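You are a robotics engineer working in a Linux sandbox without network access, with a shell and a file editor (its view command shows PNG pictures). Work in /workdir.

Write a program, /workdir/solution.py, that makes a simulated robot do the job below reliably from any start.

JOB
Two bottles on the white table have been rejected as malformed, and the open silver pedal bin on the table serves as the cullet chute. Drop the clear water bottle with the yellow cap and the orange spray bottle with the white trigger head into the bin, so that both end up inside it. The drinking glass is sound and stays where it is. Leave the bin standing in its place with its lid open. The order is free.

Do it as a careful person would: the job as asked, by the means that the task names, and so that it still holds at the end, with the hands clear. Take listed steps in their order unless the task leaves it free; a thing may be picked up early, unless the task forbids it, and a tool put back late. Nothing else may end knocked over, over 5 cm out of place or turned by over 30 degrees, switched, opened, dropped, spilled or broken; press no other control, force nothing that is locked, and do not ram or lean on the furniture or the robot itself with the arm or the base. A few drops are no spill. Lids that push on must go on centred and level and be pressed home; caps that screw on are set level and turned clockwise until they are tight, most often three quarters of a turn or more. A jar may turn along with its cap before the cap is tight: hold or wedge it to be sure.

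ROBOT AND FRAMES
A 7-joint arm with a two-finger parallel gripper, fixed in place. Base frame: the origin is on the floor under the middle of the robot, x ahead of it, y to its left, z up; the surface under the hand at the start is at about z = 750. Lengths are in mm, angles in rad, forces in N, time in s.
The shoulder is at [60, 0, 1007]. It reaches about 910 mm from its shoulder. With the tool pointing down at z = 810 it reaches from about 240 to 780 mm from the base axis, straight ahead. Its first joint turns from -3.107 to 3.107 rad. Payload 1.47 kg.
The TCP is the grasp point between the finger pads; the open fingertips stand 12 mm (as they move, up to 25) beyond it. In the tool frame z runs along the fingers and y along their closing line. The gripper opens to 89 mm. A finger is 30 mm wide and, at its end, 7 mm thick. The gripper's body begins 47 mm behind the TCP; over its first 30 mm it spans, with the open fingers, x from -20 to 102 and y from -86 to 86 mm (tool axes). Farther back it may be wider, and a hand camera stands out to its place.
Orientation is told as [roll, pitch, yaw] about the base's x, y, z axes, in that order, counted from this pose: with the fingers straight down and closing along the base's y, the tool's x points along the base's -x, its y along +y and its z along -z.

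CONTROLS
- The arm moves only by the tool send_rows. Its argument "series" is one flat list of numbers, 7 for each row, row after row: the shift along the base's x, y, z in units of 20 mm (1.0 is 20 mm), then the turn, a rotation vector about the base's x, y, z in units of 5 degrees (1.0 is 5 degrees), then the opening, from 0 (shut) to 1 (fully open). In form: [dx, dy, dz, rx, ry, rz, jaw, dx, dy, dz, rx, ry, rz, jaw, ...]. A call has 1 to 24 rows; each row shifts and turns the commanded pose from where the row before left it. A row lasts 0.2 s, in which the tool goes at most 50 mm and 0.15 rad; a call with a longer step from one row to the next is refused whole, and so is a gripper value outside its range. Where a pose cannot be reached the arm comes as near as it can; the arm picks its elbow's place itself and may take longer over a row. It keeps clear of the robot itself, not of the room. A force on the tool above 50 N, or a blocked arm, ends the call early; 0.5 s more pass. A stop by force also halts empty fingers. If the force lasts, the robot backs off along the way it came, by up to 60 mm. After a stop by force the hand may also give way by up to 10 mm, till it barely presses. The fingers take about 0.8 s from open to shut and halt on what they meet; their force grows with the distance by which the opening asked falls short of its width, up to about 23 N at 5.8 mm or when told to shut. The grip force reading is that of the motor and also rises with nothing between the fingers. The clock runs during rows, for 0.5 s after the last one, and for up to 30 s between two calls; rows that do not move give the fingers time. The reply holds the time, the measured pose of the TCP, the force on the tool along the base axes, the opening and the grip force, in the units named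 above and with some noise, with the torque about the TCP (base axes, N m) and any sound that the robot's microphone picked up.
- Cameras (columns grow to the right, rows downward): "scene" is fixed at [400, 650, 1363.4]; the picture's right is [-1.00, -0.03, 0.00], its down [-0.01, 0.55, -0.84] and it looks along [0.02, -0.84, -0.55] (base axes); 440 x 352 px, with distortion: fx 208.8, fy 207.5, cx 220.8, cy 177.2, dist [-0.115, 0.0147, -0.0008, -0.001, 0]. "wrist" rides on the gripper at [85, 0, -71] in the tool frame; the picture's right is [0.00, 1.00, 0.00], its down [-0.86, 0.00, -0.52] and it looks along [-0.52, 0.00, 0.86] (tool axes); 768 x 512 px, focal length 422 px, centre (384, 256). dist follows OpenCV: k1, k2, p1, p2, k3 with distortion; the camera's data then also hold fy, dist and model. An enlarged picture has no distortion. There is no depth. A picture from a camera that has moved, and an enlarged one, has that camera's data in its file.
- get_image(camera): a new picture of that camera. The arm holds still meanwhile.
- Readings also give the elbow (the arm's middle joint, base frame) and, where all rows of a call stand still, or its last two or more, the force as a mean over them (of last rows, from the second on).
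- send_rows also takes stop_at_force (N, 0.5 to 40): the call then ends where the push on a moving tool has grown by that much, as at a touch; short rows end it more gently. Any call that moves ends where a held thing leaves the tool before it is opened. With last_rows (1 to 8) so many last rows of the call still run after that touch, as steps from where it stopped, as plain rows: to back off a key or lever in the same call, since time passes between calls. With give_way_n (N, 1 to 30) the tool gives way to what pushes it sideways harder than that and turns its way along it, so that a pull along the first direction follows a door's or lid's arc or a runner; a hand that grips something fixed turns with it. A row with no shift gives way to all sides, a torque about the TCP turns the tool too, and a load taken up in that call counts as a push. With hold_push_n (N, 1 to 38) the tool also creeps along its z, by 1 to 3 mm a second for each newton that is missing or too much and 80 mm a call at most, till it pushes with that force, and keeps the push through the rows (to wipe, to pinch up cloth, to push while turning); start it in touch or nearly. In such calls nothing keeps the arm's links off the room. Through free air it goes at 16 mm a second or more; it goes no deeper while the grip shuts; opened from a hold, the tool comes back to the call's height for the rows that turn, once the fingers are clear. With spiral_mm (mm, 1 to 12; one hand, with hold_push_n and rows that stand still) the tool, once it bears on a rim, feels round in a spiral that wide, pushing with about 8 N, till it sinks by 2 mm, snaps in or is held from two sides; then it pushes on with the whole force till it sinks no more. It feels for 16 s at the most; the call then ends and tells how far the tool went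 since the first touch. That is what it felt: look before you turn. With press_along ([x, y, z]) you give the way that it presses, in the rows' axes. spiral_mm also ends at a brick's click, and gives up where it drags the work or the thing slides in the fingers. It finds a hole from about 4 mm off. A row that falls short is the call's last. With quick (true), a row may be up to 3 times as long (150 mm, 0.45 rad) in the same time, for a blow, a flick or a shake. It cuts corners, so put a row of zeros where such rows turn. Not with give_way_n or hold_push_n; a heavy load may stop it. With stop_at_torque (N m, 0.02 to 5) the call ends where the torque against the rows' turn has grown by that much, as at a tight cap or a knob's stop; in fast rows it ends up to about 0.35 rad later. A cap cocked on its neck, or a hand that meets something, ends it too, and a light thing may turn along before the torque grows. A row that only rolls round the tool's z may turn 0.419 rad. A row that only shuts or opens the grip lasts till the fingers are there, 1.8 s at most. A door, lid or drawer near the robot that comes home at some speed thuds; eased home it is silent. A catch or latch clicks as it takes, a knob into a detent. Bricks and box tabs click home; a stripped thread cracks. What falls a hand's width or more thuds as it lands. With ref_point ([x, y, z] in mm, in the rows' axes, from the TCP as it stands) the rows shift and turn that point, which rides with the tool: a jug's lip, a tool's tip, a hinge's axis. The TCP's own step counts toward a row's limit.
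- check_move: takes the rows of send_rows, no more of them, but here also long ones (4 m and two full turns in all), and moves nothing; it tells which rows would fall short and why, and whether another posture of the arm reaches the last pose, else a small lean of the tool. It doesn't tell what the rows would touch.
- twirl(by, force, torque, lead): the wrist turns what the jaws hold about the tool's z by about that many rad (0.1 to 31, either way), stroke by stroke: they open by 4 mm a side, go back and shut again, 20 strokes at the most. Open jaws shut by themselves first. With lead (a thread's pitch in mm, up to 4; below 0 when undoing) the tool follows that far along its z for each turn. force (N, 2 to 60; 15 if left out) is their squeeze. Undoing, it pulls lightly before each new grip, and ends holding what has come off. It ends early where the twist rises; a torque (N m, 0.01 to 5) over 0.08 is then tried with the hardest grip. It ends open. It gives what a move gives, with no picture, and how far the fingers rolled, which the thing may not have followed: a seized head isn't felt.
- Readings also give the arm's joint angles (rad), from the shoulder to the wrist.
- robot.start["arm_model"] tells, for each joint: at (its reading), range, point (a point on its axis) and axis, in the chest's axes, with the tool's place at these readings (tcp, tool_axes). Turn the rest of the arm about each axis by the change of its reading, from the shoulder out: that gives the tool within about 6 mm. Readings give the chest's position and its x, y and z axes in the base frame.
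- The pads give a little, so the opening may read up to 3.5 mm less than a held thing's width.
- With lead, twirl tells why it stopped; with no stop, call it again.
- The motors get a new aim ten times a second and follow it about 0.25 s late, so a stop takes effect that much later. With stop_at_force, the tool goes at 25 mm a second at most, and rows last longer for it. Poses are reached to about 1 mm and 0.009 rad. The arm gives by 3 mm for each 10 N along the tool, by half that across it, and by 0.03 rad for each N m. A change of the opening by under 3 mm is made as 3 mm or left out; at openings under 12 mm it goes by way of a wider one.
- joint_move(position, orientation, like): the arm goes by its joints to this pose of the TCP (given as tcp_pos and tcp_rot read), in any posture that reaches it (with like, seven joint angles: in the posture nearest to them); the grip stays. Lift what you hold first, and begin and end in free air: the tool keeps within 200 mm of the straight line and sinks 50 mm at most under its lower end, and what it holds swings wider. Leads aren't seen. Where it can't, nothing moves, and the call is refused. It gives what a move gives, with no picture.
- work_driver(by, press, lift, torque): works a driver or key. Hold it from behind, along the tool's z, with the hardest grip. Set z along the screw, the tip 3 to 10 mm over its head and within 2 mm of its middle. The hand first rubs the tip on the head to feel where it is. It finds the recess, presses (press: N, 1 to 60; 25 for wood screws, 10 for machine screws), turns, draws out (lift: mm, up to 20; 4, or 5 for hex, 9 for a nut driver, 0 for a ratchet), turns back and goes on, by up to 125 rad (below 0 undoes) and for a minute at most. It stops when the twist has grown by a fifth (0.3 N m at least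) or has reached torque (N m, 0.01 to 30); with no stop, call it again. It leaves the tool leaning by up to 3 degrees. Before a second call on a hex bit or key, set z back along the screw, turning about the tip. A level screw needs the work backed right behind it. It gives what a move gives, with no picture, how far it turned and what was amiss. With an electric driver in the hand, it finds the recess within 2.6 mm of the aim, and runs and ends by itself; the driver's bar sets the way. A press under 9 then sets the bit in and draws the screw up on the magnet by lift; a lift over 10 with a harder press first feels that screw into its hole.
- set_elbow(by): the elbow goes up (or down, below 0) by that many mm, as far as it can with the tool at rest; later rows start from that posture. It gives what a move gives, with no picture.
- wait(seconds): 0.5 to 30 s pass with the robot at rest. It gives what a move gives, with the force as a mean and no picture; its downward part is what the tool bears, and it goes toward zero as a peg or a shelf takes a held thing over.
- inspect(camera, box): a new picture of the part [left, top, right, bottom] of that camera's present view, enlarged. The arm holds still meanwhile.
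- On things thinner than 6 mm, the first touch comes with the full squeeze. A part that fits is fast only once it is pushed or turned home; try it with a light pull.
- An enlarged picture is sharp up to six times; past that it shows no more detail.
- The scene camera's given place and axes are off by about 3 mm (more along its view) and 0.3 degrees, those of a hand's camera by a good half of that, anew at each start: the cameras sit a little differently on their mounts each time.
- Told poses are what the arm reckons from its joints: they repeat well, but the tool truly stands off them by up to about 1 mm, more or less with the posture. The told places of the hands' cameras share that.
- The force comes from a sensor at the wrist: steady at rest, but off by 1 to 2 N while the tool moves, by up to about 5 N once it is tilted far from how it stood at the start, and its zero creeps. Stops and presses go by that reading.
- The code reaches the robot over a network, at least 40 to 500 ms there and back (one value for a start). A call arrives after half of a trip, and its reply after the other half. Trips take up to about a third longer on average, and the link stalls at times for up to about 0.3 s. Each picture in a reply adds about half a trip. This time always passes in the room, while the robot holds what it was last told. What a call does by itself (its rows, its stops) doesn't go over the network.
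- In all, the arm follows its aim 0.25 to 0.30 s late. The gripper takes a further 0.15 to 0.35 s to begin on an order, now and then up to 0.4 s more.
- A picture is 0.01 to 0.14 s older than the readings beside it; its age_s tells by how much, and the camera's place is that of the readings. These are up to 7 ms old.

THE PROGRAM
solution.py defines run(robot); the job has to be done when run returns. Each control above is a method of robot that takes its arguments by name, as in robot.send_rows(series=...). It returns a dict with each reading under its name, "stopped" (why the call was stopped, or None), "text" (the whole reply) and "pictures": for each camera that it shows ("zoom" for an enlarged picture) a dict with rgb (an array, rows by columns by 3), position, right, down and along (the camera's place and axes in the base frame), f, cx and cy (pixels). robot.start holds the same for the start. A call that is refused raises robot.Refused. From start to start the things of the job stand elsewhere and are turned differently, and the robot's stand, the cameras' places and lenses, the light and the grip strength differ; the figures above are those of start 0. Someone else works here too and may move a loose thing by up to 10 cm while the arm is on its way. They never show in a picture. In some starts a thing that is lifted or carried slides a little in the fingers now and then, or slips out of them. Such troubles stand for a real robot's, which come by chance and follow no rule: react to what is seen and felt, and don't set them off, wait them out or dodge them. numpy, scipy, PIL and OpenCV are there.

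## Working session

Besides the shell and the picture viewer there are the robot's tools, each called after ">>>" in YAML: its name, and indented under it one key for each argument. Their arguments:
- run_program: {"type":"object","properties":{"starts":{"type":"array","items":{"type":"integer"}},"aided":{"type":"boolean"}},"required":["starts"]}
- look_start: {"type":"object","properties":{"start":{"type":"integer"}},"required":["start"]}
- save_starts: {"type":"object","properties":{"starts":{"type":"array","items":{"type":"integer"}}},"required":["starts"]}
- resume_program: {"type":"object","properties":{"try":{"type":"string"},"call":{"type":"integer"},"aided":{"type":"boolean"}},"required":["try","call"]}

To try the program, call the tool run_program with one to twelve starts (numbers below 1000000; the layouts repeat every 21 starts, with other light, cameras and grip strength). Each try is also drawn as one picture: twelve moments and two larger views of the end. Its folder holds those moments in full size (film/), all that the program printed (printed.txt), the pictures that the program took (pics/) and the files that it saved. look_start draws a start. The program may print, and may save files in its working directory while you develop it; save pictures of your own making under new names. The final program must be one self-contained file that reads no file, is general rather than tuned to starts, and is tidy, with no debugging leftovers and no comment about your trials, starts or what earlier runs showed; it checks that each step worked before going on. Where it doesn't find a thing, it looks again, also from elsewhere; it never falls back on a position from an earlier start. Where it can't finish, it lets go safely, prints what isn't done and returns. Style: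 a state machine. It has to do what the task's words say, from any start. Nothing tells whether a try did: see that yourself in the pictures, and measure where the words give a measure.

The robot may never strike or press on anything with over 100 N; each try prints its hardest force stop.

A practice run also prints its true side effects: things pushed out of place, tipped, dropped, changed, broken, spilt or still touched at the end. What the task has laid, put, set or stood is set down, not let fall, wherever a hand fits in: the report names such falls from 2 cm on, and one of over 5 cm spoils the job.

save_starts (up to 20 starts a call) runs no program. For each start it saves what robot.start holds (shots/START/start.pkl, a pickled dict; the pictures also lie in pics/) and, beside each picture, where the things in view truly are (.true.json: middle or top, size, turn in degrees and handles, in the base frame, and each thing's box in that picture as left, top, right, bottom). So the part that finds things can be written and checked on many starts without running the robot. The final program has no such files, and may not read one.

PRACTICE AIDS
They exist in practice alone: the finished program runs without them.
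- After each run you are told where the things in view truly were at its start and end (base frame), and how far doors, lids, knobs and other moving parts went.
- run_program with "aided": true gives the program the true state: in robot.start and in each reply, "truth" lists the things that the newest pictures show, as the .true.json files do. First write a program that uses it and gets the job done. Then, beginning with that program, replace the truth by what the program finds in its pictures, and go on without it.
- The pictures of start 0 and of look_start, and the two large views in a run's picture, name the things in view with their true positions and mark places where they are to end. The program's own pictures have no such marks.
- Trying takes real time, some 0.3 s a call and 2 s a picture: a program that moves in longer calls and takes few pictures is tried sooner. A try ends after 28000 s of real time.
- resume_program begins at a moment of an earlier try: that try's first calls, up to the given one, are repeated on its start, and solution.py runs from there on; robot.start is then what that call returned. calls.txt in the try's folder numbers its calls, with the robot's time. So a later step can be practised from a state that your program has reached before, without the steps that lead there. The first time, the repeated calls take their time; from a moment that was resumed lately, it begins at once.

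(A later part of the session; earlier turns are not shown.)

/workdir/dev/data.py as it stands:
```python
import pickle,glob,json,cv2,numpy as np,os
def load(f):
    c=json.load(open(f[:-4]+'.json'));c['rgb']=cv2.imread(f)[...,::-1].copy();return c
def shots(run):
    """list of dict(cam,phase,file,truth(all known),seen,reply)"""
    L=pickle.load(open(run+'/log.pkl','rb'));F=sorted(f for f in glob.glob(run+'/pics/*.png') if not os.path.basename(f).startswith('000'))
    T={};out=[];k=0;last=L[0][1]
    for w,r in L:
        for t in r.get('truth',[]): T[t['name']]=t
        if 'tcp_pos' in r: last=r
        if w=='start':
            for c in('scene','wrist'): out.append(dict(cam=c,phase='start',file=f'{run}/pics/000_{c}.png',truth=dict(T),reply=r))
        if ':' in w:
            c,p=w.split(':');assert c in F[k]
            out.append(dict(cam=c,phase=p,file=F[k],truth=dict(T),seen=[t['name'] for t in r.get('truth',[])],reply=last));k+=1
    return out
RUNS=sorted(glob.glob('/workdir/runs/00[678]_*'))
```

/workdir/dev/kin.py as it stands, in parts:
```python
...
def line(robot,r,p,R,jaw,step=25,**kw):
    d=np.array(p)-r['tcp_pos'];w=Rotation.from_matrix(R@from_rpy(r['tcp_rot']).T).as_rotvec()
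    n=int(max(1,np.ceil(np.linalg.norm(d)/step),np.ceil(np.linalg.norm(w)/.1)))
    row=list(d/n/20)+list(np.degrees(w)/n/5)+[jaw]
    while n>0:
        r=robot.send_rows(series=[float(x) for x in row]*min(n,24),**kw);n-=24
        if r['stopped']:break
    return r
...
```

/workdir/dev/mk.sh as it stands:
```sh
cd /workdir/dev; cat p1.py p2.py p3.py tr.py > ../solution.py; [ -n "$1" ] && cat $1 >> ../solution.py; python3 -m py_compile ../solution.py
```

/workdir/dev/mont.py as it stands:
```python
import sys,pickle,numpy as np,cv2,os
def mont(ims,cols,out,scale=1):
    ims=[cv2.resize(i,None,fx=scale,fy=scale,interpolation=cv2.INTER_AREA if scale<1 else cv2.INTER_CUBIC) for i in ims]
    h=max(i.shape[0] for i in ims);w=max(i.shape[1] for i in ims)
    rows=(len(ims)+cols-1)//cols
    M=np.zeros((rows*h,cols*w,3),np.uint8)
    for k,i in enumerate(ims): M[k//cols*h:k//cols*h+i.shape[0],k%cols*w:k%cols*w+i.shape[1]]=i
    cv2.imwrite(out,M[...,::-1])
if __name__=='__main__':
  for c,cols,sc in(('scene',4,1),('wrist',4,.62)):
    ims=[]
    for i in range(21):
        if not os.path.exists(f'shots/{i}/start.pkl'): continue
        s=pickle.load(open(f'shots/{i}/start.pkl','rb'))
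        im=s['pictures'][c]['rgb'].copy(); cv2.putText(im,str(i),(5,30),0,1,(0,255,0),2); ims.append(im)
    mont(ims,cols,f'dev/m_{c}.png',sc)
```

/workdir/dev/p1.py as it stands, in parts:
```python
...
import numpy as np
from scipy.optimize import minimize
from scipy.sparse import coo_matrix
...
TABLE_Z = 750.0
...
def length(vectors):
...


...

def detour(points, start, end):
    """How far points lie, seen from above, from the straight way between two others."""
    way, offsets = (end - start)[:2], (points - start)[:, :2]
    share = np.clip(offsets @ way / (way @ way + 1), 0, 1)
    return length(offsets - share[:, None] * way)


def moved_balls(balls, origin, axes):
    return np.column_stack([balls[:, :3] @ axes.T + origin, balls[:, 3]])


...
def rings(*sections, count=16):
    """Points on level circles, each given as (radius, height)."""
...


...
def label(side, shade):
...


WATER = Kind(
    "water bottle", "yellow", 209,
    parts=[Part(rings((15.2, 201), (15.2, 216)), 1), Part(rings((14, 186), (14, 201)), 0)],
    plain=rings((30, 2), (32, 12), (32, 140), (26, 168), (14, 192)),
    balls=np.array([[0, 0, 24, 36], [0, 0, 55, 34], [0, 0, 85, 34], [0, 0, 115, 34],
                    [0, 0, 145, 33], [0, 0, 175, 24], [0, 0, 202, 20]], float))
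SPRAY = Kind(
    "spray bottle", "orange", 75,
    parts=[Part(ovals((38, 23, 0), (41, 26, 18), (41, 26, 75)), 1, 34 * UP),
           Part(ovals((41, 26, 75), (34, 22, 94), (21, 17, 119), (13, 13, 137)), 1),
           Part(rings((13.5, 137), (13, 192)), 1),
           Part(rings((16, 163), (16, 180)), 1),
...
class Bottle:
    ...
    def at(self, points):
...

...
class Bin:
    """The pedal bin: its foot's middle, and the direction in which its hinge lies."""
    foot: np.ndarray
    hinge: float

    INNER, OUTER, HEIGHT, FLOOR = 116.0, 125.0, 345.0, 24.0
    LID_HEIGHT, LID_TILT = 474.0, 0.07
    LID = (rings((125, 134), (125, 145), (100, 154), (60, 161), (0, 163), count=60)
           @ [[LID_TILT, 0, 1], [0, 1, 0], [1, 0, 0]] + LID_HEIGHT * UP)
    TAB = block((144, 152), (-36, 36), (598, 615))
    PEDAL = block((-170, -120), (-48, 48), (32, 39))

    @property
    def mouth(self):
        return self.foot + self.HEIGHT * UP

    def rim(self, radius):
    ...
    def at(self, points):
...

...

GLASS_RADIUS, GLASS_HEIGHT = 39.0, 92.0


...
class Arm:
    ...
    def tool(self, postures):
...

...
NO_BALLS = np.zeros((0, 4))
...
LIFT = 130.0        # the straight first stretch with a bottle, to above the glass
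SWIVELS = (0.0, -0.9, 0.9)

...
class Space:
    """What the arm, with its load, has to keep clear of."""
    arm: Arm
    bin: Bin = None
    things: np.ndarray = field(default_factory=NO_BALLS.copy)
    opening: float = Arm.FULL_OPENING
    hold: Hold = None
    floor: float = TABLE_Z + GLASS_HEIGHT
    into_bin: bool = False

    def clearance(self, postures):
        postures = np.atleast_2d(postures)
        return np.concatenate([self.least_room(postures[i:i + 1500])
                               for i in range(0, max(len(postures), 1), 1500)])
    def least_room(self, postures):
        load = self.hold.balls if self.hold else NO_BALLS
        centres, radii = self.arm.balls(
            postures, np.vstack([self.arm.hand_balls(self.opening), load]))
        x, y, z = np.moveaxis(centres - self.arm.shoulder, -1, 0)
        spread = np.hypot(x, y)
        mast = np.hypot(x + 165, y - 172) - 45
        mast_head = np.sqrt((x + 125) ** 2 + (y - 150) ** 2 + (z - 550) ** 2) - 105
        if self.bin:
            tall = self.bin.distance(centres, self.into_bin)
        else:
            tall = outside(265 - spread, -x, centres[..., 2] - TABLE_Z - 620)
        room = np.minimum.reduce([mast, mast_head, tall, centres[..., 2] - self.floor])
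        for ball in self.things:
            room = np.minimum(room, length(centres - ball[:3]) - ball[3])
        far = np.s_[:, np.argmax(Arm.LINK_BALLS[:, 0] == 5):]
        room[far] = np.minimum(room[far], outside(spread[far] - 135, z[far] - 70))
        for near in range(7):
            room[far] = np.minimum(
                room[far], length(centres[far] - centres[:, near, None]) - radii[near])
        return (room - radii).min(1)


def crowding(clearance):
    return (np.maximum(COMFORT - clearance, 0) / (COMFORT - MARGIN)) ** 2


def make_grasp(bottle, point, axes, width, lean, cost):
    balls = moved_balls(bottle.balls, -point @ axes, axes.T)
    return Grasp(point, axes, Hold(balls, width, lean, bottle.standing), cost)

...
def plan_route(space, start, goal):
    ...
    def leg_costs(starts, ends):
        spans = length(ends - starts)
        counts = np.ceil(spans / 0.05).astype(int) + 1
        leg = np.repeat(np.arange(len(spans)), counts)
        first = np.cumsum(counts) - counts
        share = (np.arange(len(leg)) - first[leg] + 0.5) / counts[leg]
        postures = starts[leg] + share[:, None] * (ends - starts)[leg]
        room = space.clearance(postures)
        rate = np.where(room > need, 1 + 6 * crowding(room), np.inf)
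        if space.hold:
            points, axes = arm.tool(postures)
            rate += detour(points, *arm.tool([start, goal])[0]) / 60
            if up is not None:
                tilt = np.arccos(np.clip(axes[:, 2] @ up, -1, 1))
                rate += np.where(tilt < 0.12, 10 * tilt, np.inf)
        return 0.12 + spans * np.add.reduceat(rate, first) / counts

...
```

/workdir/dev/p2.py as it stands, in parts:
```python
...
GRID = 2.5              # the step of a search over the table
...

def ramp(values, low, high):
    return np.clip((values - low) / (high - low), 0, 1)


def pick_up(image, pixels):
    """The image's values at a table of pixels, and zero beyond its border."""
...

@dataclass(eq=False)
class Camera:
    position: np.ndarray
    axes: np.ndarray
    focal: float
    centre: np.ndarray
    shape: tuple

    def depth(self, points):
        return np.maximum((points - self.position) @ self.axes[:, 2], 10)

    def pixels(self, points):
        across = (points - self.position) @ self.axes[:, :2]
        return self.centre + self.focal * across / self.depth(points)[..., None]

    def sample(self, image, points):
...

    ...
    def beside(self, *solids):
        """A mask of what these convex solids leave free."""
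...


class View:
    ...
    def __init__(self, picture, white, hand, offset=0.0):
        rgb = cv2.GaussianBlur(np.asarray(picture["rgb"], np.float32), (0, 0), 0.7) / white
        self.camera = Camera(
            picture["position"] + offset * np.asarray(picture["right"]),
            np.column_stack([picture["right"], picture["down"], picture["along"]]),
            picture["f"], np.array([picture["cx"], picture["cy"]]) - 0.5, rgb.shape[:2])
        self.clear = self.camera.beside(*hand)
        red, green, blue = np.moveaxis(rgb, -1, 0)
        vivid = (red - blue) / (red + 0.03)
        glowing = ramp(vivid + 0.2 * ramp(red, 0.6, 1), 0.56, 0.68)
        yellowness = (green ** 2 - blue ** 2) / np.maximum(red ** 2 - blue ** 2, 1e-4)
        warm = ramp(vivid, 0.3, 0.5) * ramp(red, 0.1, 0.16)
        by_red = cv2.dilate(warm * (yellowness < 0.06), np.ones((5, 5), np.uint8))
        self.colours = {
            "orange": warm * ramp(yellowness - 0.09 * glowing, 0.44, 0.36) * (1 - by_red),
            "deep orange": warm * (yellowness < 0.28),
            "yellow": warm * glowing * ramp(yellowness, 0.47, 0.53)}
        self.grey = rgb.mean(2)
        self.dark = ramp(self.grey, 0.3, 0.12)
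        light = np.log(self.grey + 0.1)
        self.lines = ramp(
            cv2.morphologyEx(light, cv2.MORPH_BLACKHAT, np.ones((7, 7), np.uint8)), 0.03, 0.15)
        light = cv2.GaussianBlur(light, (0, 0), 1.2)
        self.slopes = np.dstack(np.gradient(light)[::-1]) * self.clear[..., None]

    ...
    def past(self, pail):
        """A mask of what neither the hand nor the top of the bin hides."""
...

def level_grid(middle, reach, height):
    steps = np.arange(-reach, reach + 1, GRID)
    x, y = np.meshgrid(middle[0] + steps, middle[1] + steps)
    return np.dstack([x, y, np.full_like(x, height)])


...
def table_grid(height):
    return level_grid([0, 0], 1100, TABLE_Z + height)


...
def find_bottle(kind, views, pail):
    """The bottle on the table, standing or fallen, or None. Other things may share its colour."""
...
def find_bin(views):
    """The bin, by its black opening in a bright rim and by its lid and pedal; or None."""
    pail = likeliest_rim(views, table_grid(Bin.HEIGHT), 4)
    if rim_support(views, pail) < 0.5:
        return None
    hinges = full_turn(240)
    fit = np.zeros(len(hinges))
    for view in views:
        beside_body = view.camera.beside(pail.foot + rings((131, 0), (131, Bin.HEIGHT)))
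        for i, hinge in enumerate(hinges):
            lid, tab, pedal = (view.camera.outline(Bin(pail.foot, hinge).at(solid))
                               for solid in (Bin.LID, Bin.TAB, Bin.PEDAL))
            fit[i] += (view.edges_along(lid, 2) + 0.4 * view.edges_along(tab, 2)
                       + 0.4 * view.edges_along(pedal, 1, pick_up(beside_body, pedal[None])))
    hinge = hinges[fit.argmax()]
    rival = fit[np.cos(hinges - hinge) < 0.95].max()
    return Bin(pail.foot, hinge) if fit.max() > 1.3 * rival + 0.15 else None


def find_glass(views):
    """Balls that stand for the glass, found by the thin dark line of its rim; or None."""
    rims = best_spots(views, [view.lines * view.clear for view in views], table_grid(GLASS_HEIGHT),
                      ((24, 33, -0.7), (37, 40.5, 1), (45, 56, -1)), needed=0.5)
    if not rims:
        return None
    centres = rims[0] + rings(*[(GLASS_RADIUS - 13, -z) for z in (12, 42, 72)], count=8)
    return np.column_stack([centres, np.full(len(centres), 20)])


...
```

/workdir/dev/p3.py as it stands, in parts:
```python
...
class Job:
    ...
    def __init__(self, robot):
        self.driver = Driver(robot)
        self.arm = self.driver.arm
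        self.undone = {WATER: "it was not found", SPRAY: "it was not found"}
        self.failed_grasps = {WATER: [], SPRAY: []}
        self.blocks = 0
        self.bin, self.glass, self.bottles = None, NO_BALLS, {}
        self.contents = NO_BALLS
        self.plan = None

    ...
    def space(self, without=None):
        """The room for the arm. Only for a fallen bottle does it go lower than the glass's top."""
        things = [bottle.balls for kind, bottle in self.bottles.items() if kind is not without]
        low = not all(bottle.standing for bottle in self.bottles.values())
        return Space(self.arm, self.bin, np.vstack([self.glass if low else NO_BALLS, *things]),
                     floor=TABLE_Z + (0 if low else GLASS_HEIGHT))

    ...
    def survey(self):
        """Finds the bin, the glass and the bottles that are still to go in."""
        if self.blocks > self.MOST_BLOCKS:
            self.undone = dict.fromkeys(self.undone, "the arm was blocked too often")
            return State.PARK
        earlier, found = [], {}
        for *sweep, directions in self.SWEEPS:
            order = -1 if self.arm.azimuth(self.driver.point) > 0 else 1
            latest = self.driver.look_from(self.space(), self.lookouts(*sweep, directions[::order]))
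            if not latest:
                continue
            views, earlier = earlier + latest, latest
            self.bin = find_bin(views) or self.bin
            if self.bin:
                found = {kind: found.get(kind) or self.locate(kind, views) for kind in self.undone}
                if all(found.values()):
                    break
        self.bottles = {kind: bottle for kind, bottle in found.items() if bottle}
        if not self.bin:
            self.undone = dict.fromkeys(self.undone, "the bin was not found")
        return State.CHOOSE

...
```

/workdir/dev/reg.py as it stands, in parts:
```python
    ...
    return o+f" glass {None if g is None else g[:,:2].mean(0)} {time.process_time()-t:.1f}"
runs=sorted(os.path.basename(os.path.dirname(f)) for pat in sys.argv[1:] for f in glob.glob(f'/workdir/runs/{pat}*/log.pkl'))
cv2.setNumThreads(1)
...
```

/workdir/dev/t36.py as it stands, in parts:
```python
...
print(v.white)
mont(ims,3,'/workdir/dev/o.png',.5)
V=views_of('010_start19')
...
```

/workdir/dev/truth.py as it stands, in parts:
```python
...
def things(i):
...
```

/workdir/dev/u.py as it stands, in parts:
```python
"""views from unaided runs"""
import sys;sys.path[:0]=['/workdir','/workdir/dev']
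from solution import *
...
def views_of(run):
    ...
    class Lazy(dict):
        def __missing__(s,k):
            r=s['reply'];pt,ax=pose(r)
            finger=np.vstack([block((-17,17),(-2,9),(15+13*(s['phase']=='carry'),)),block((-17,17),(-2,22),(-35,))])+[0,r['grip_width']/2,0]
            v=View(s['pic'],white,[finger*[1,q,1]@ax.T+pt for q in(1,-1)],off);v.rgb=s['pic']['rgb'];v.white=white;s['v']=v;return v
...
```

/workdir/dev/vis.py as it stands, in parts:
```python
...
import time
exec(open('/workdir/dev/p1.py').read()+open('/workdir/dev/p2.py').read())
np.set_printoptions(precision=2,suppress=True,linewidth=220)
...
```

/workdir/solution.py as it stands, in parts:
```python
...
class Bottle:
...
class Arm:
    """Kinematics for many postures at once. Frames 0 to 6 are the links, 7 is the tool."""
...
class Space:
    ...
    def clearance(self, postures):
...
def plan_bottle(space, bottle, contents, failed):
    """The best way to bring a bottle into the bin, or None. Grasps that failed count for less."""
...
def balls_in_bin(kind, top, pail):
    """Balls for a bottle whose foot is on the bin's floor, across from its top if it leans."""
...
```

```bash
cd /workdir; cat > dev/tm.py <<'E'
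import sys;sys.path[:0]=['/workdir','/workdir/dev']
from u import *
import glob,os,pickle
def table_map(views,pail):
    grid=table_grid(0)[::4,::4]
    white=seen=0
    for v in views:
        clear=v.past(pail)*v.camera.beside(pail.foot+rings((131,0),(131,Bin.HEIGHT)))
        rgb=cv2.GaussianBlur(np.asarray(v.rgb,np.float32),(0,0),.7)/v.white
        pale=ramp(rgb.min(2),.35,.45)*ramp(rgb.min(2)/(rgb.max(2)+.01),.72,.8)
        white=white+v.camera.sample((pale*clear).astype(np.float32),grid);seen=seen+v.camera.sample(clear,grid)
    return grid,white,seen
ims=[]
for run in sorted(os.path.basename(os.path.dirname(f)) for pat in sys.argv[1:] for f in glob.glob(f'/workdir/runs/{pat}*/log.pkl')):
    V=views_of(run);vs=[v['v'] for v in V[:5]];p=find_bin(vs)
    if not p: vs=[v['v'] for v in V[:13]];p=find_bin(vs);print(run,'second sweep')
    grid,w,s=table_map(vs,p)
    im=np.dstack([w/(s+.01)*255]*3);im[s<.5]=(0,0,90);im=cv2.resize(im.astype(np.uint8),None,fx=3,fy=3)
    px=lambda q:(int((q[0]+1100)*.3),int((q[1]+1100)*.3))
    cv2.circle(im,px(p.foot),37,(0,200,0),1)
    l=p.at(np.array([[147,-125,0],[147,125,0]]));cv2.line(im,px(l[0]),px(l[1]),(0,200,0),2)
    g=find_glass(vs);cv2.circle(im,px(g.mean(0)),12,(0,160,255),2)
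    L=pickle.load(open(f'/workdir/runs/{run}/log.pkl','rb'));last=None
    for n,r in L:
        if 'tcp_pos' not in r: continue
        if n.endswith('carry'):
            c=(255,0,0) if abs(last['grip_width']-31)>2 else (200,170,0)
            cv2.line(im,px(last['tcp_pos']),px(r['tcp_pos']),c,2);cv2.circle(im,px(r['tcp_pos']),3,c,-1)
        last=r
    im=im[90:620,330:660].transpose(1,0,2)[::-1,::-1].copy();cv2.putText(im,run,(5,20),0,.6,(255,0,255),2);ims.append(im)
mont(ims,3,'/workdir/dev/o.png')
E
python3 dev/tm.py 017
```

```text
017_start61 second sweep
```

View /workdir/dev/o.png

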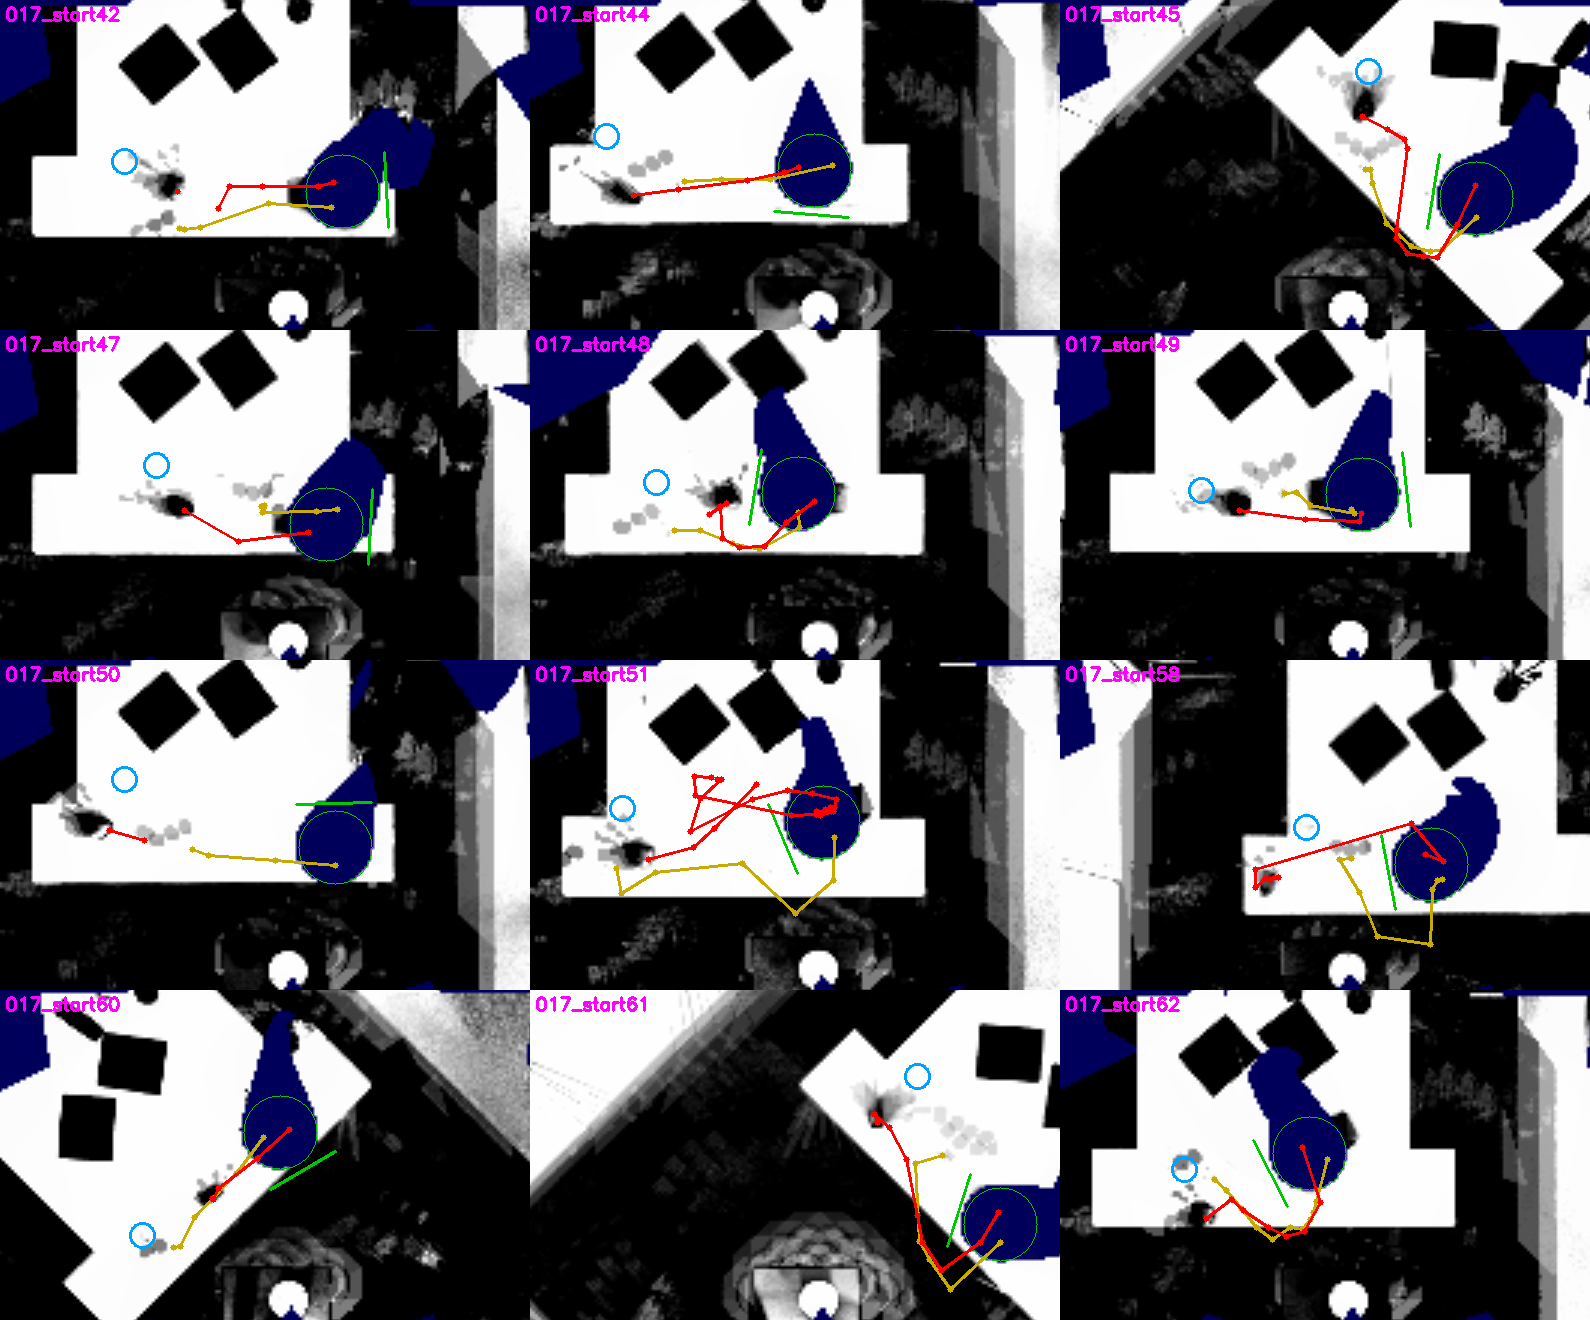

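```bash
cd /workdir; cat > dev/falls.py <<'E'
import re,glob,numpy as np,sys
num=r'(-?\d+\.?\d*)'
rows=[]
for f in sorted(glob.glob('runs/01[4-9]*/notes.txt')+glob.glob('runs/02*/notes.txt')):
    L=open(f).read().splitlines();kind=None;at=None;prev=''
    for l in L:
        w=l.split()[0]
        if w=='choose': kind='water' if 'water' in l else 'spray'
        if w=='grip': gz=[float(x) for x in re.search(r'\[(.*?)\]',l).group(1).split()][2];gw=float(l.split(']')[1].split()[0])
        if w=='withdraw' and prev!='lower': at=np.array([float(x) for x in re.search(r'\[(.*?)\]',l).group(1).split()]);nat=prev=='carry'
        if w=='survey' and at is not None:
            m=re.search(kind+r" bottle', array\(\[(.*?)\]",l)
            e=np.array([float(x) for x in m.group(1).split(',')]) if m else None
            rows.append((kind,gw>40,at[2]-gz,f[5:-10],'nat' if nat else 'forced',None if e is None else (round(np.hypot(*(e-at)[:2])),'up' if e[2]>840 else 'fallen')));at=None
        if w=='choose': at=None
        prev=w
for r in sorted(rows): print(r[0],'body' if r[1] else 'top',round(r[2]),*r[3:])
E
python3 dev/falls.py; cat dev/h_drop.py
```

```text
spray top 88 015_start21 nat (13, 'up')
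spray top 91 015_start21 nat (16, 'up')
spray top 91 015_start21 nat (10, 'up')
spray top 91 016_start46 forced (7, 'up')
spray top 93 016_start37 nat (5, 'up')
spray top 94 015_start21 nat (5, 'up')
spray top 95 015_start26 nat (13, 'up')
spray top 96 016_start37 forced (7, 'up')
spray top 97 016_start46 nat (14, 'up')
spray top 102 016_start46 nat (20, 'up')
spray top 105 016_start41 forced (19, 'up')
spray top 105 015_start28 nat (5, 'up')
spray top 106 017_start42 nat (195, 'fallen')
spray top 111 015_start26 nat (14, 'up')
spray top 130 014_start16 nat (6, 'up')
spray top 132 016_start38 nat (194, 'fallen')
spray top 174 016_start38 forced (13, 'up')
spray top 179 016_start35 forced (232, 'fallen')
spray top 222 016_start39 forced None
spray top 273 016_start34 forced (206, 'fallen')
spray top 274 015_start26 nat (199, 'fallen')
spray top 278 016_start10 forced (12, 'up')
spray top 324 016_start36 forced (11, 'up')
spray top 331 016_start33 forced (166, 'fallen')
spray top 335 016_start15 forced (202, 'fallen')
spray top 337 015_start27 forced (224, 'fallen')
spray top 352 017_start50 nat None
spray top 370 017_start51 nat (197, 'fallen')
spray top 375 016_start9 forced (221, 'up')
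spray body 95 017_start51 nat (52, 'fallen')
spray body 111 016_start38 nat (42, 'fallen')
water top 147 014_start5 forced (206, 'fallen')
water top 183 014_start14 forced (145, 'fallen')
water top 185 014_start7 forced (2, 'up')
water top 202 014_start6 forced None
water top 206 014_start2 forced None
water top 215 014_start4 forced (3, 'up')
water top 242 014_start10 forced (164, 'fallen')
water top 277 014_start15 forced None
water top 321 014_start16 forced None
water top 325 014_start12 forced (2, 'up')
def HOOK(job):
    """Lets the spray bottle (or the water bottle) go once in mid-carry."""
    rng=np.random.default_rng(int(abs(job.driver.point[1])*10)+int(job.driver.point[0]*10))
    old=job.carry;done=[]
    def carry():
        if job.plan.bottle.kind is KIND and not done:
            done.append(1);d=job.driver
            d.slide(job.plan.pick.grasp.point+LIFT*UP,0)
            R=job.plan.route;dense=np.vstack([np.linspace(a,b,10,endpoint=False) for a,b in zip(R,R[1:])])
            ok=np.flatnonzero(length((job.arm.tool(dense)[0]-job.bin.foot)[:,:2])>200)
            i=ok[int(len(ok)*rng.uniform(.2,.7))]
            d.follow([*R[:i//10+1],dense[i]+1e-3])
            d.let_go();raise Slipped
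        return old()
    job.carry=carry
KIND=SPRAY
```

```bash
cd /workdir; mkdir -p dev/v17; cp dev/p1.py dev/p2.py dev/p3.py dev/v17/; cat dev/p1.py dev/p2.py dev/p3.py > dev/old17.py; python3 - <<'E'
def edit(p,*pairs):
    s=open(p).read()
    for a,b in pairs:
        assert s.count(a)==1,a
        s=s.replace(a,b)
    open(p,'w').write(s)
s=open('dev/p1.py').read()
edit('dev/p1.py',
(s[s.index('def detour('):s.index('def moved_balls')],'''def ramp(values, low, high):
    return np.clip((values - low) / (high - low), 0, 1)


'''),
('''GLASS_RADIUS, GLASS_HEIGHT = 39.0, 92.0
''','''@dataclass(eq=False)
class Table:
    """The table's top, as a map of how far each place is from its edge."""
    insets: np.ndarray

    REACH, CELL = 1100.0, 10.0

    def inset(self, points):
        cells = (points[:, 1::-1].T + self.REACH) / self.CELL
        return ndimage.map_coordinates(self.insets, cells, order=1)


GLASS_RADIUS, GLASS_HEIGHT = 39.0, 92.0
'''),
('from scipy.optimize','from scipy import ndimage\nfrom scipy.optimize'),
('''    things: np.ndarray = field(default_factory=NO_BALLS.copy)
''','''    table: Table = None
    things: np.ndarray = field(default_factory=NO_BALLS.copy)
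'''),
('''        return (room - radii).min(1)
''','''        return (room - radii).min(1)

    def hazard(self, points):
        """How likely a bottle that fell here would leave the table, hit a thing or get too far."""
        inset, flat = self.table.inset(points), points[:, :2]
        nearest = length(flat[:, None] - self.things[:, :2]).min(1, initial=np.inf)
        chance = (0.5 * ramp(inset, 230, 40) + 0.5 * ramp(inset, 50, 0)
                  + 0.25 * ramp(nearest, 320, 80) + 0.3 * ramp(length(flat), 650, 900))
        return chance * ramp(length(flat - self.bin.foot[:2]), 70, 120)
'''),
('''            rate += detour(points, *arm.tool([start, goal])[0]) / 60
''','''            rate += CAUTION * space.hazard(points)
'''),
('SWIVELS = (0.0','CAUTION = 20.0      # how much the hazard of a fall counts against a way\'s length\nSWIVELS = (0.0'),
)
edit('dev/p2.py',
('''def ramp(values, low, high):
    return np.clip((values - low) / (high - low), 0, 1)


''',''),
('''            "yellow": warm * glowing * ramp(yellowness, 0.47, 0.53)}''','''            "yellow": warm * glowing * ramp(yellowness, 0.47, 0.53),
            "white": ramp(blue, 0.35, 0.45) * ramp(np.abs(vivid), 0.28, 0.2)}'''),
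('''    return level_grid([0, 0], 1100, TABLE_Z + height)''','''    return level_grid([0, 0], Table.REACH, TABLE_Z + height)'''),
('''def level_grid(middle, reach, height):
    steps = np.arange(-reach, reach + 1, GRID)''','''def level_grid(middle, reach, height, step=GRID):
    steps = np.arange(-reach, reach + 1, step)'''),
('''def find_glass(''','''def find_table(views, pail):
    """The white surface on which the bin stands, with the things that lie on it."""
    grid = level_grid([0, 0], Table.REACH, TABLE_Z, Table.CELL)
    votes = sum(view.camera.sample((view.colours["white"] - 0.4) * view.past(pail)
                                   * view.camera.beside(pail.at(Bin.BODY)), grid) for view in views)
    under_bin = length(grid - pail.foot) < Bin.OUTER
    patches = ndimage.label(ndimage.binary_opening((votes > 0) | under_bin, iterations=2))[0]
    top = ndimage.binary_closing(patches == patches[under_bin].max(), np.ones((25, 25)))
    return Table(Table.CELL * ndimage.distance_transform_edt(ndimage.binary_fill_holes(top)))


def find_glass('''),
('view.camera.beside(pail.foot + rings((131, 0), (131, Bin.HEIGHT)))','view.camera.beside(pail.at(Bin.BODY))'),
)
edit('dev/p1.py',('''    LID_HEIGHT, LID_TILT = 474.0, 0.07
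''','''    LID_HEIGHT, LID_TILT = 474.0, 0.07
    BODY = rings((131, 0), (131, HEIGHT))
'''))
edit('dev/p3.py',
('''        self.bin, self.glass, self.bottles = None, NO_BALLS, {}''','''        self.bin, self.table, self.glass, self.bottles = None, None, NO_BALLS, {}'''),
('''        return Space(self.arm, self.bin, np.vstack([self.glass if low else NO_BALLS, *things]),''','''        return Space(self.arm, self.bin, self.table, np.vstack([self.glass, *things]),'''),
('''            if self.bin:
                found =''','''            if self.bin:
                self.table = find_table(views, self.bin)
                found ='''))
E
bash dev/mk.sh
cat > dev/scenes.py <<'E'
import sys;sys.path[:0]=['/workdir','/workdir/dev']
from u import *
import glob,os,pickle
from multiprocessing import Pool
runs={}
for f in sorted(glob.glob('/workdir/runs/01[3-7]*/log.pkl')):
    r=os.path.basename(os.path.dirname(f));runs[int(r.split('start')[1])%21]=r
def one(k):
    run=runs[k];V=views_of(run);vs=[v['v'] for v in V[:5]];p=find_bin(vs)
    if not p: vs=[v['v'] for v in V[:13]];p=find_bin(vs)
    L=pickle.load(open(f'/workdir/runs/{run}/log.pkl','rb'))
    B=[find_bottle(k_,vs,p) for k_ in (WATER,SPRAY)]
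    return k,dict(start=L[0][1],bin=(p.foot,p.hinge),bottles=[(b.origin,b.axes) for b in B],glass=find_glass(vs),table=find_table(vs,p).insets)
cv2.setNumThreads(1)
with Pool(2) as P: S=dict(P.map(one,sorted(runs)))
pickle.dump(S,open('/workdir/dev/scenes.pkl','wb'))
ims=[]
for k,s in S.items():
    im=np.dstack([np.clip(s['table']*.8+60*(s['table']>0),0,255)]*3).astype(np.uint8)[:,110:].transpose(1,0,2)[::-1,::-1].copy();cv2.putText(im,str(k),(2,12),0,.4,(255,0,255));ims.append(im)
mont(ims,5,'/workdir/dev/o.png',1.3)
E
OMP_NUM_THREADS=1 python3 dev/scenes.py
```

```text
(no output)
```

View /workdir/dev/o.png

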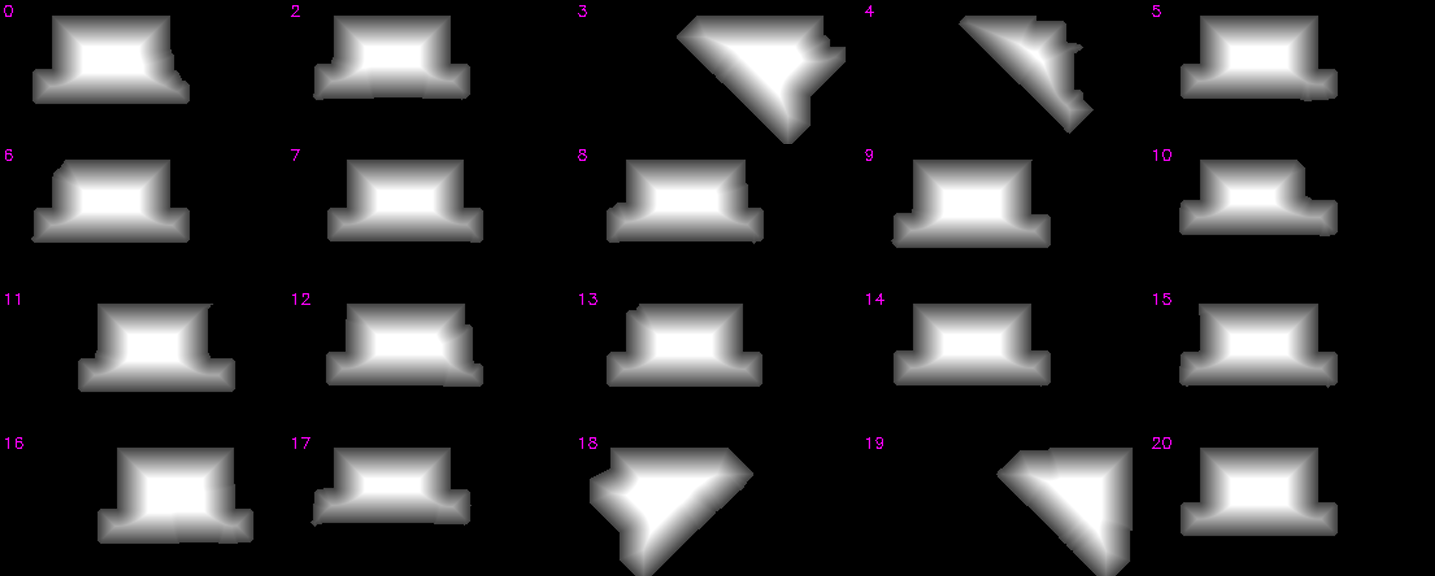

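```bash
cd /workdir; cat > dev/routes.py <<'E'
import sys;sys.path[:0]=['/workdir','/workdir/dev']
import pickle,time,importlib,numpy as np,cv2
import solution as N
from mont import mont
from multiprocessing import Pool
M=importlib.import_module(sys.argv[1])
for a in sys.argv[2:]: k,v=a.split('=');setattr(M,k,float(v))
S=pickle.load(open('/workdir/dev/scenes.pkl','rb'))
def one(k):
    s=S[k];arm=M.Arm(s['start']);pail=M.Bin(*s['bin']);B=[M.Bottle(kd,*b) for kd,b in zip((M.WATER,M.SPRAY),s['bottles'])]
    ev=N.Space(N.Arm(s['start']),N.Bin(*s['bin']),N.Table(s['table']),s['glass'])
    contents=M.NO_BALLS;out=[]
    for i,b in enumerate(B):
        things=B[1].balls if i==0 else M.NO_BALLS
        sp=M.Space(arm,pail,M.Table(s['table']),np.vstack([s['glass'],things])) if hasattr(M,'Table') else M.Space(arm,pail,things)
        t=time.process_time();P=M.plan_bottle(sp,b,contents,[]);t=time.process_time()-t
        if not P: out.append(None);continue
        H=T=0;pts=[]
        for a,e in zip(P.route,P.route[1:]):
            n=int(np.ceil(np.abs(e-a).max()/.6));W=np.linspace(a,e,n+1)
            for u,v in zip(W,W[1:]):
                p=arm.tool(np.linspace(u,v,8))[0];h=ev.hazard(p);dt=.3+np.abs(v-u).max()/.6
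                H+=dt*h.mean()+.7*h[-1];T+=dt+.7;pts.append(p)
        pts=np.vstack(pts)
        room=M.replace(sp,hold=P.pick.grasp.hold,opening=30).clearance(np.vstack([np.linspace(a,e,20) for a,e in zip(P.route,P.route[1:])])).min()
        top=arm.tool(P.drop.way[-1])[0][0]
        out.append(dict(H=H,T=T,t=t,pts=pts,lean=np.degrees(P.pick.grasp.hold.lean),z=top[2],room=room,zmax=pts[:,2].max()))
        contents=M.balls_in_bin(b.kind,np.r_[top[:2],985],pail)
    return k,out
with Pool(2) as P: R=P.map(one,sorted(S))
ims=[]
for k,out in R:
    print(k,' | '.join('NONE' if o is None else f"H{o['H']:.1f} T{o['T']:.0f} cpu{o['t']:.0f} lean{o['lean']:.0f} z{o['z']:.0f} top{o['zmax']:.0f} room{o['room']:.0f}" for o in out))
    s=S[k];im=cv2.resize(np.dstack([np.clip(s['table']*.4+150*(s['table']>0),0,255)]*3).astype(np.uint8),None,fx=2,fy=2)
    px=lambda q:(int((q[0]+1100)*.2),int((q[1]+1100)*.2));p=N.Bin(*s['bin'])
    cv2.circle(im,px(p.foot),25,(0,140,0),1);l=p.at(np.array([[147,-125,0],[147,125,0]]));cv2.line(im,px(l[0]),px(l[1]),(0,140,0),2);cv2.circle(im,px(s['glass'].mean(0)),8,(0,100,255),2)
    for o,c in zip(out,((200,140,0),(255,0,0))):
        if o: cv2.polylines(im,[np.array([px(q) for q in o['pts']])],False,c,2)
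    im=im[60:380,220:430].transpose(1,0,2)[::-1,::-1].copy();cv2.putText(im,str(k),(2,200),0,.6,(255,0,255),2);ims.append(im)
mont(ims,5,'/workdir/dev/o.png')
for i in(0,1): print({n:round(float(np.mean([o[i][n] for _,o in R if o[i]])),2) for n in('H','T','t','z','room')})
E
export OMP_NUM_THREADS=1 OPENBLAS_NUM_THREADS=1; python3 dev/routes.py old17; python3 dev/routes.py solution
```

```text
0 H2.5 T6 cpu4 lean30 z1166 top1353 room26 | H0.7 T6 cpu5 lean45 z1167 top1360 room30
2 H0.8 T5 cpu3 lean30 z1256 top1381 room26 | H1.2 T6 cpu2 lean30 z1257 top1357 room30
3 H6.0 T10 cpu5 lean30 z1166 top1440 room26 | H6.9 T14 cpu4 lean45 z1227 top1499 room30
4 H1.5 T6 cpu4 lean30 z1166 top1354 room26 | H1.5 T5 cpu3 lean45 z1167 top1374 room30
5 H0.9 T8 cpu4 lean45 z1016 top1366 room26 | H1.1 T3 cpu5 lean15 z1167 top1347 room27
6 H3.1 T7 cpu3 lean30 z1166 top1366 room26 | H4.0 T19 cpu2 lean45 z1167 top1448 room17
7 H0.5 T6 cpu3 lean30 z1166 top1369 room26 | H0.2 T6 cpu3 lean60 z1167 top1373 room30
8 H1.4 T5 cpu5 lean30 z1136 top1355 room26 | H1.6 T8 cpu2 lean60 z1167 top1432 room30
9 H4.9 T9 cpu5 lean30 z1166 top1436 room26 | H0.8 T11 cpu4 lean45 z1167 top1401 room26
10 H1.8 T5 cpu3 lean30 z1166 top1350 room26 | H1.7 T10 cpu3 lean45 z1167 top1398 room30
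11 H4.9 T12 cpu4 lean45 z1166 top1460 room26 | H4.4 T17 cpu3 lean60 z1197 top1555 room30
12 H1.3 T6 cpu3 lean30 z1166 top1367 room26 | H1.8 T6 cpu3 lean30 z1167 top1349 room30
13 H1.1 T5 cpu1 lean30 z1166 top1347 room26 | H1.6 T5 cpu3 lean30 z1167 top1388 room30
14 H1.5 T5 cpu4 lean30 z1166 top1384 room26 | H0.7 T6 cpu2 lean30 z1167 top1355 room30
15 H0.6 T12 cpu4 lean30 z1226 top1380 room26 | H0.4 T6 cpu2 lean60 z1257 top1375 room30
16 H4.7 T10 cpu6 lean30 z1166 top1371 room24 | H6.5 T19 cpu4 lean30 z1257 top1364 room26
17 H2.1 T5 cpu3 lean30 z1166 top1353 room26 | H0.5 T6 cpu2 lean45 z1167 top1367 room30
18 H2.7 T7 cpu2 lean45 z1166 top1378 room26 | H1.7 T6 cpu2 lean60 z1197 top1410 room30
19 H5.4 T8 cpu3 lean45 z1256 top1436 room26 | H7.1 T12 cpu4 lean60 z1227 top1528 room20
20 H7.8 T13 cpu7 lean30 z1166 top1415 room24 | H6.4 T11 cpu5 lean30 z1107 top1427 room30
{'H': 2.76, 'T': 7.41, 't': 3.72, 'z': 1169.0, 'room': 25.81}
{'H': 2.54, 'T': 9.04, 't': 3.16, 'z': 1186.5, 'room': 28.34}
0 H0.7 T9 cpu6 lean30 z1166 top1360 room26 | H0.2 T6 cpu8 lean30 z1167 top1367 room30
2 H0.5 T6 cpu5 lean30 z1256 top1374 room20 | H0.6 T8 cpu3 lean30 z1257 top1360 room30
3 H5.0 T9 cpu8 lean30 z1166 top1436 room22 | H3.9 T14 cpu13 lean45 z1227 top1466 room22
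4 H0.7 T5 cpu5 lean30 z1166 top1346 room26 | H0.6 T4 cpu4 lean45 z1167 top1373 room30
5 H0.4 T7 cpu6 lean45 z1016 top1358 room24 | H0.8 T5 cpu7 lean15 z1167 top1347 room29
6 H3.1 T7 cpu4 lean30 z1166 top1360 room25 | H4.0 T19 cpu7 lean45 z1167 top1461 room16
7 H0.5 T7 cpu5 lean30 z1166 top1364 room22 | H0.2 T7 cpu4 lean60 z1167 top1373 room30
8 H0.2 T7 cpu5 lean30 z1136 top1379 room26 | H0.7 T7 cpu4 lean60 z1167 top1413 room22
9 H4.2 T11 cpu8 lean30 z1166 top1396 room21 | H0.7 T13 cpu9 lean45 z1167 top1406 room28
10 H1.5 T6 cpu6 lean30 z1166 top1348 room25 | H1.1 T13 cpu6 lean45 z1167 top1387 room30
11 H2.8 T16 cpu6 lean45 z1166 top1459 room22 | H3.4 T21 cpu6 lean60 z1197 top1566 room28
12 H1.2 T6 cpu5 lean30 z1166 top1346 room26 | H1.1 T13 cpu6 lean30 z1167 top1382 room30
13 H1.1 T5 cpu3 lean30 z1166 top1347 room26 | H1.1 T7 cpu5 lean30 z1167 top1365 room25
14 H1.2 T5 cpu5 lean30 z1166 top1346 room20 | H0.5 T6 cpu4 lean30 z1167 top1365 room22
15 H0.2 T11 cpu6 lean30 z1226 top1371 room26 | H0.4 T5 cpu3 lean60 z1257 top1375 room30
16 H6.9 T12 cpu10 lean30 z1166 top1364 room20 | H3.4 T17 cpu9 lean30 z1257 top1369 room27
17 H1.4 T4 cpu4 lean30 z1166 top1346 room22 | H0.5 T7 cpu3 lean45 z1167 top1371 room30
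18 H1.2 T6 cpu3 lean45 z1166 top1346 room26 | H0.3 T6 cpu3 lean60 z1197 top1377 room30
19 H7.5 T13 cpu3 lean45 z1256 top1437 room26 | H6.3 T13 cpu7 lean60 z1227 top1531 room22
20 H6.7 T12 cpu8 lean30 z1166 top1415 room24 | H6.3 T12 cpu7 lean30 z1107 top1419 room22
{'H': 2.35, 'T': 8.14, 't': 5.59, 'z': 1169.0, 'room': 23.82}
{'H': 1.8, 'T': 10.14, 't': 5.77, 'z': 1186.5, 'room': 26.57}
```

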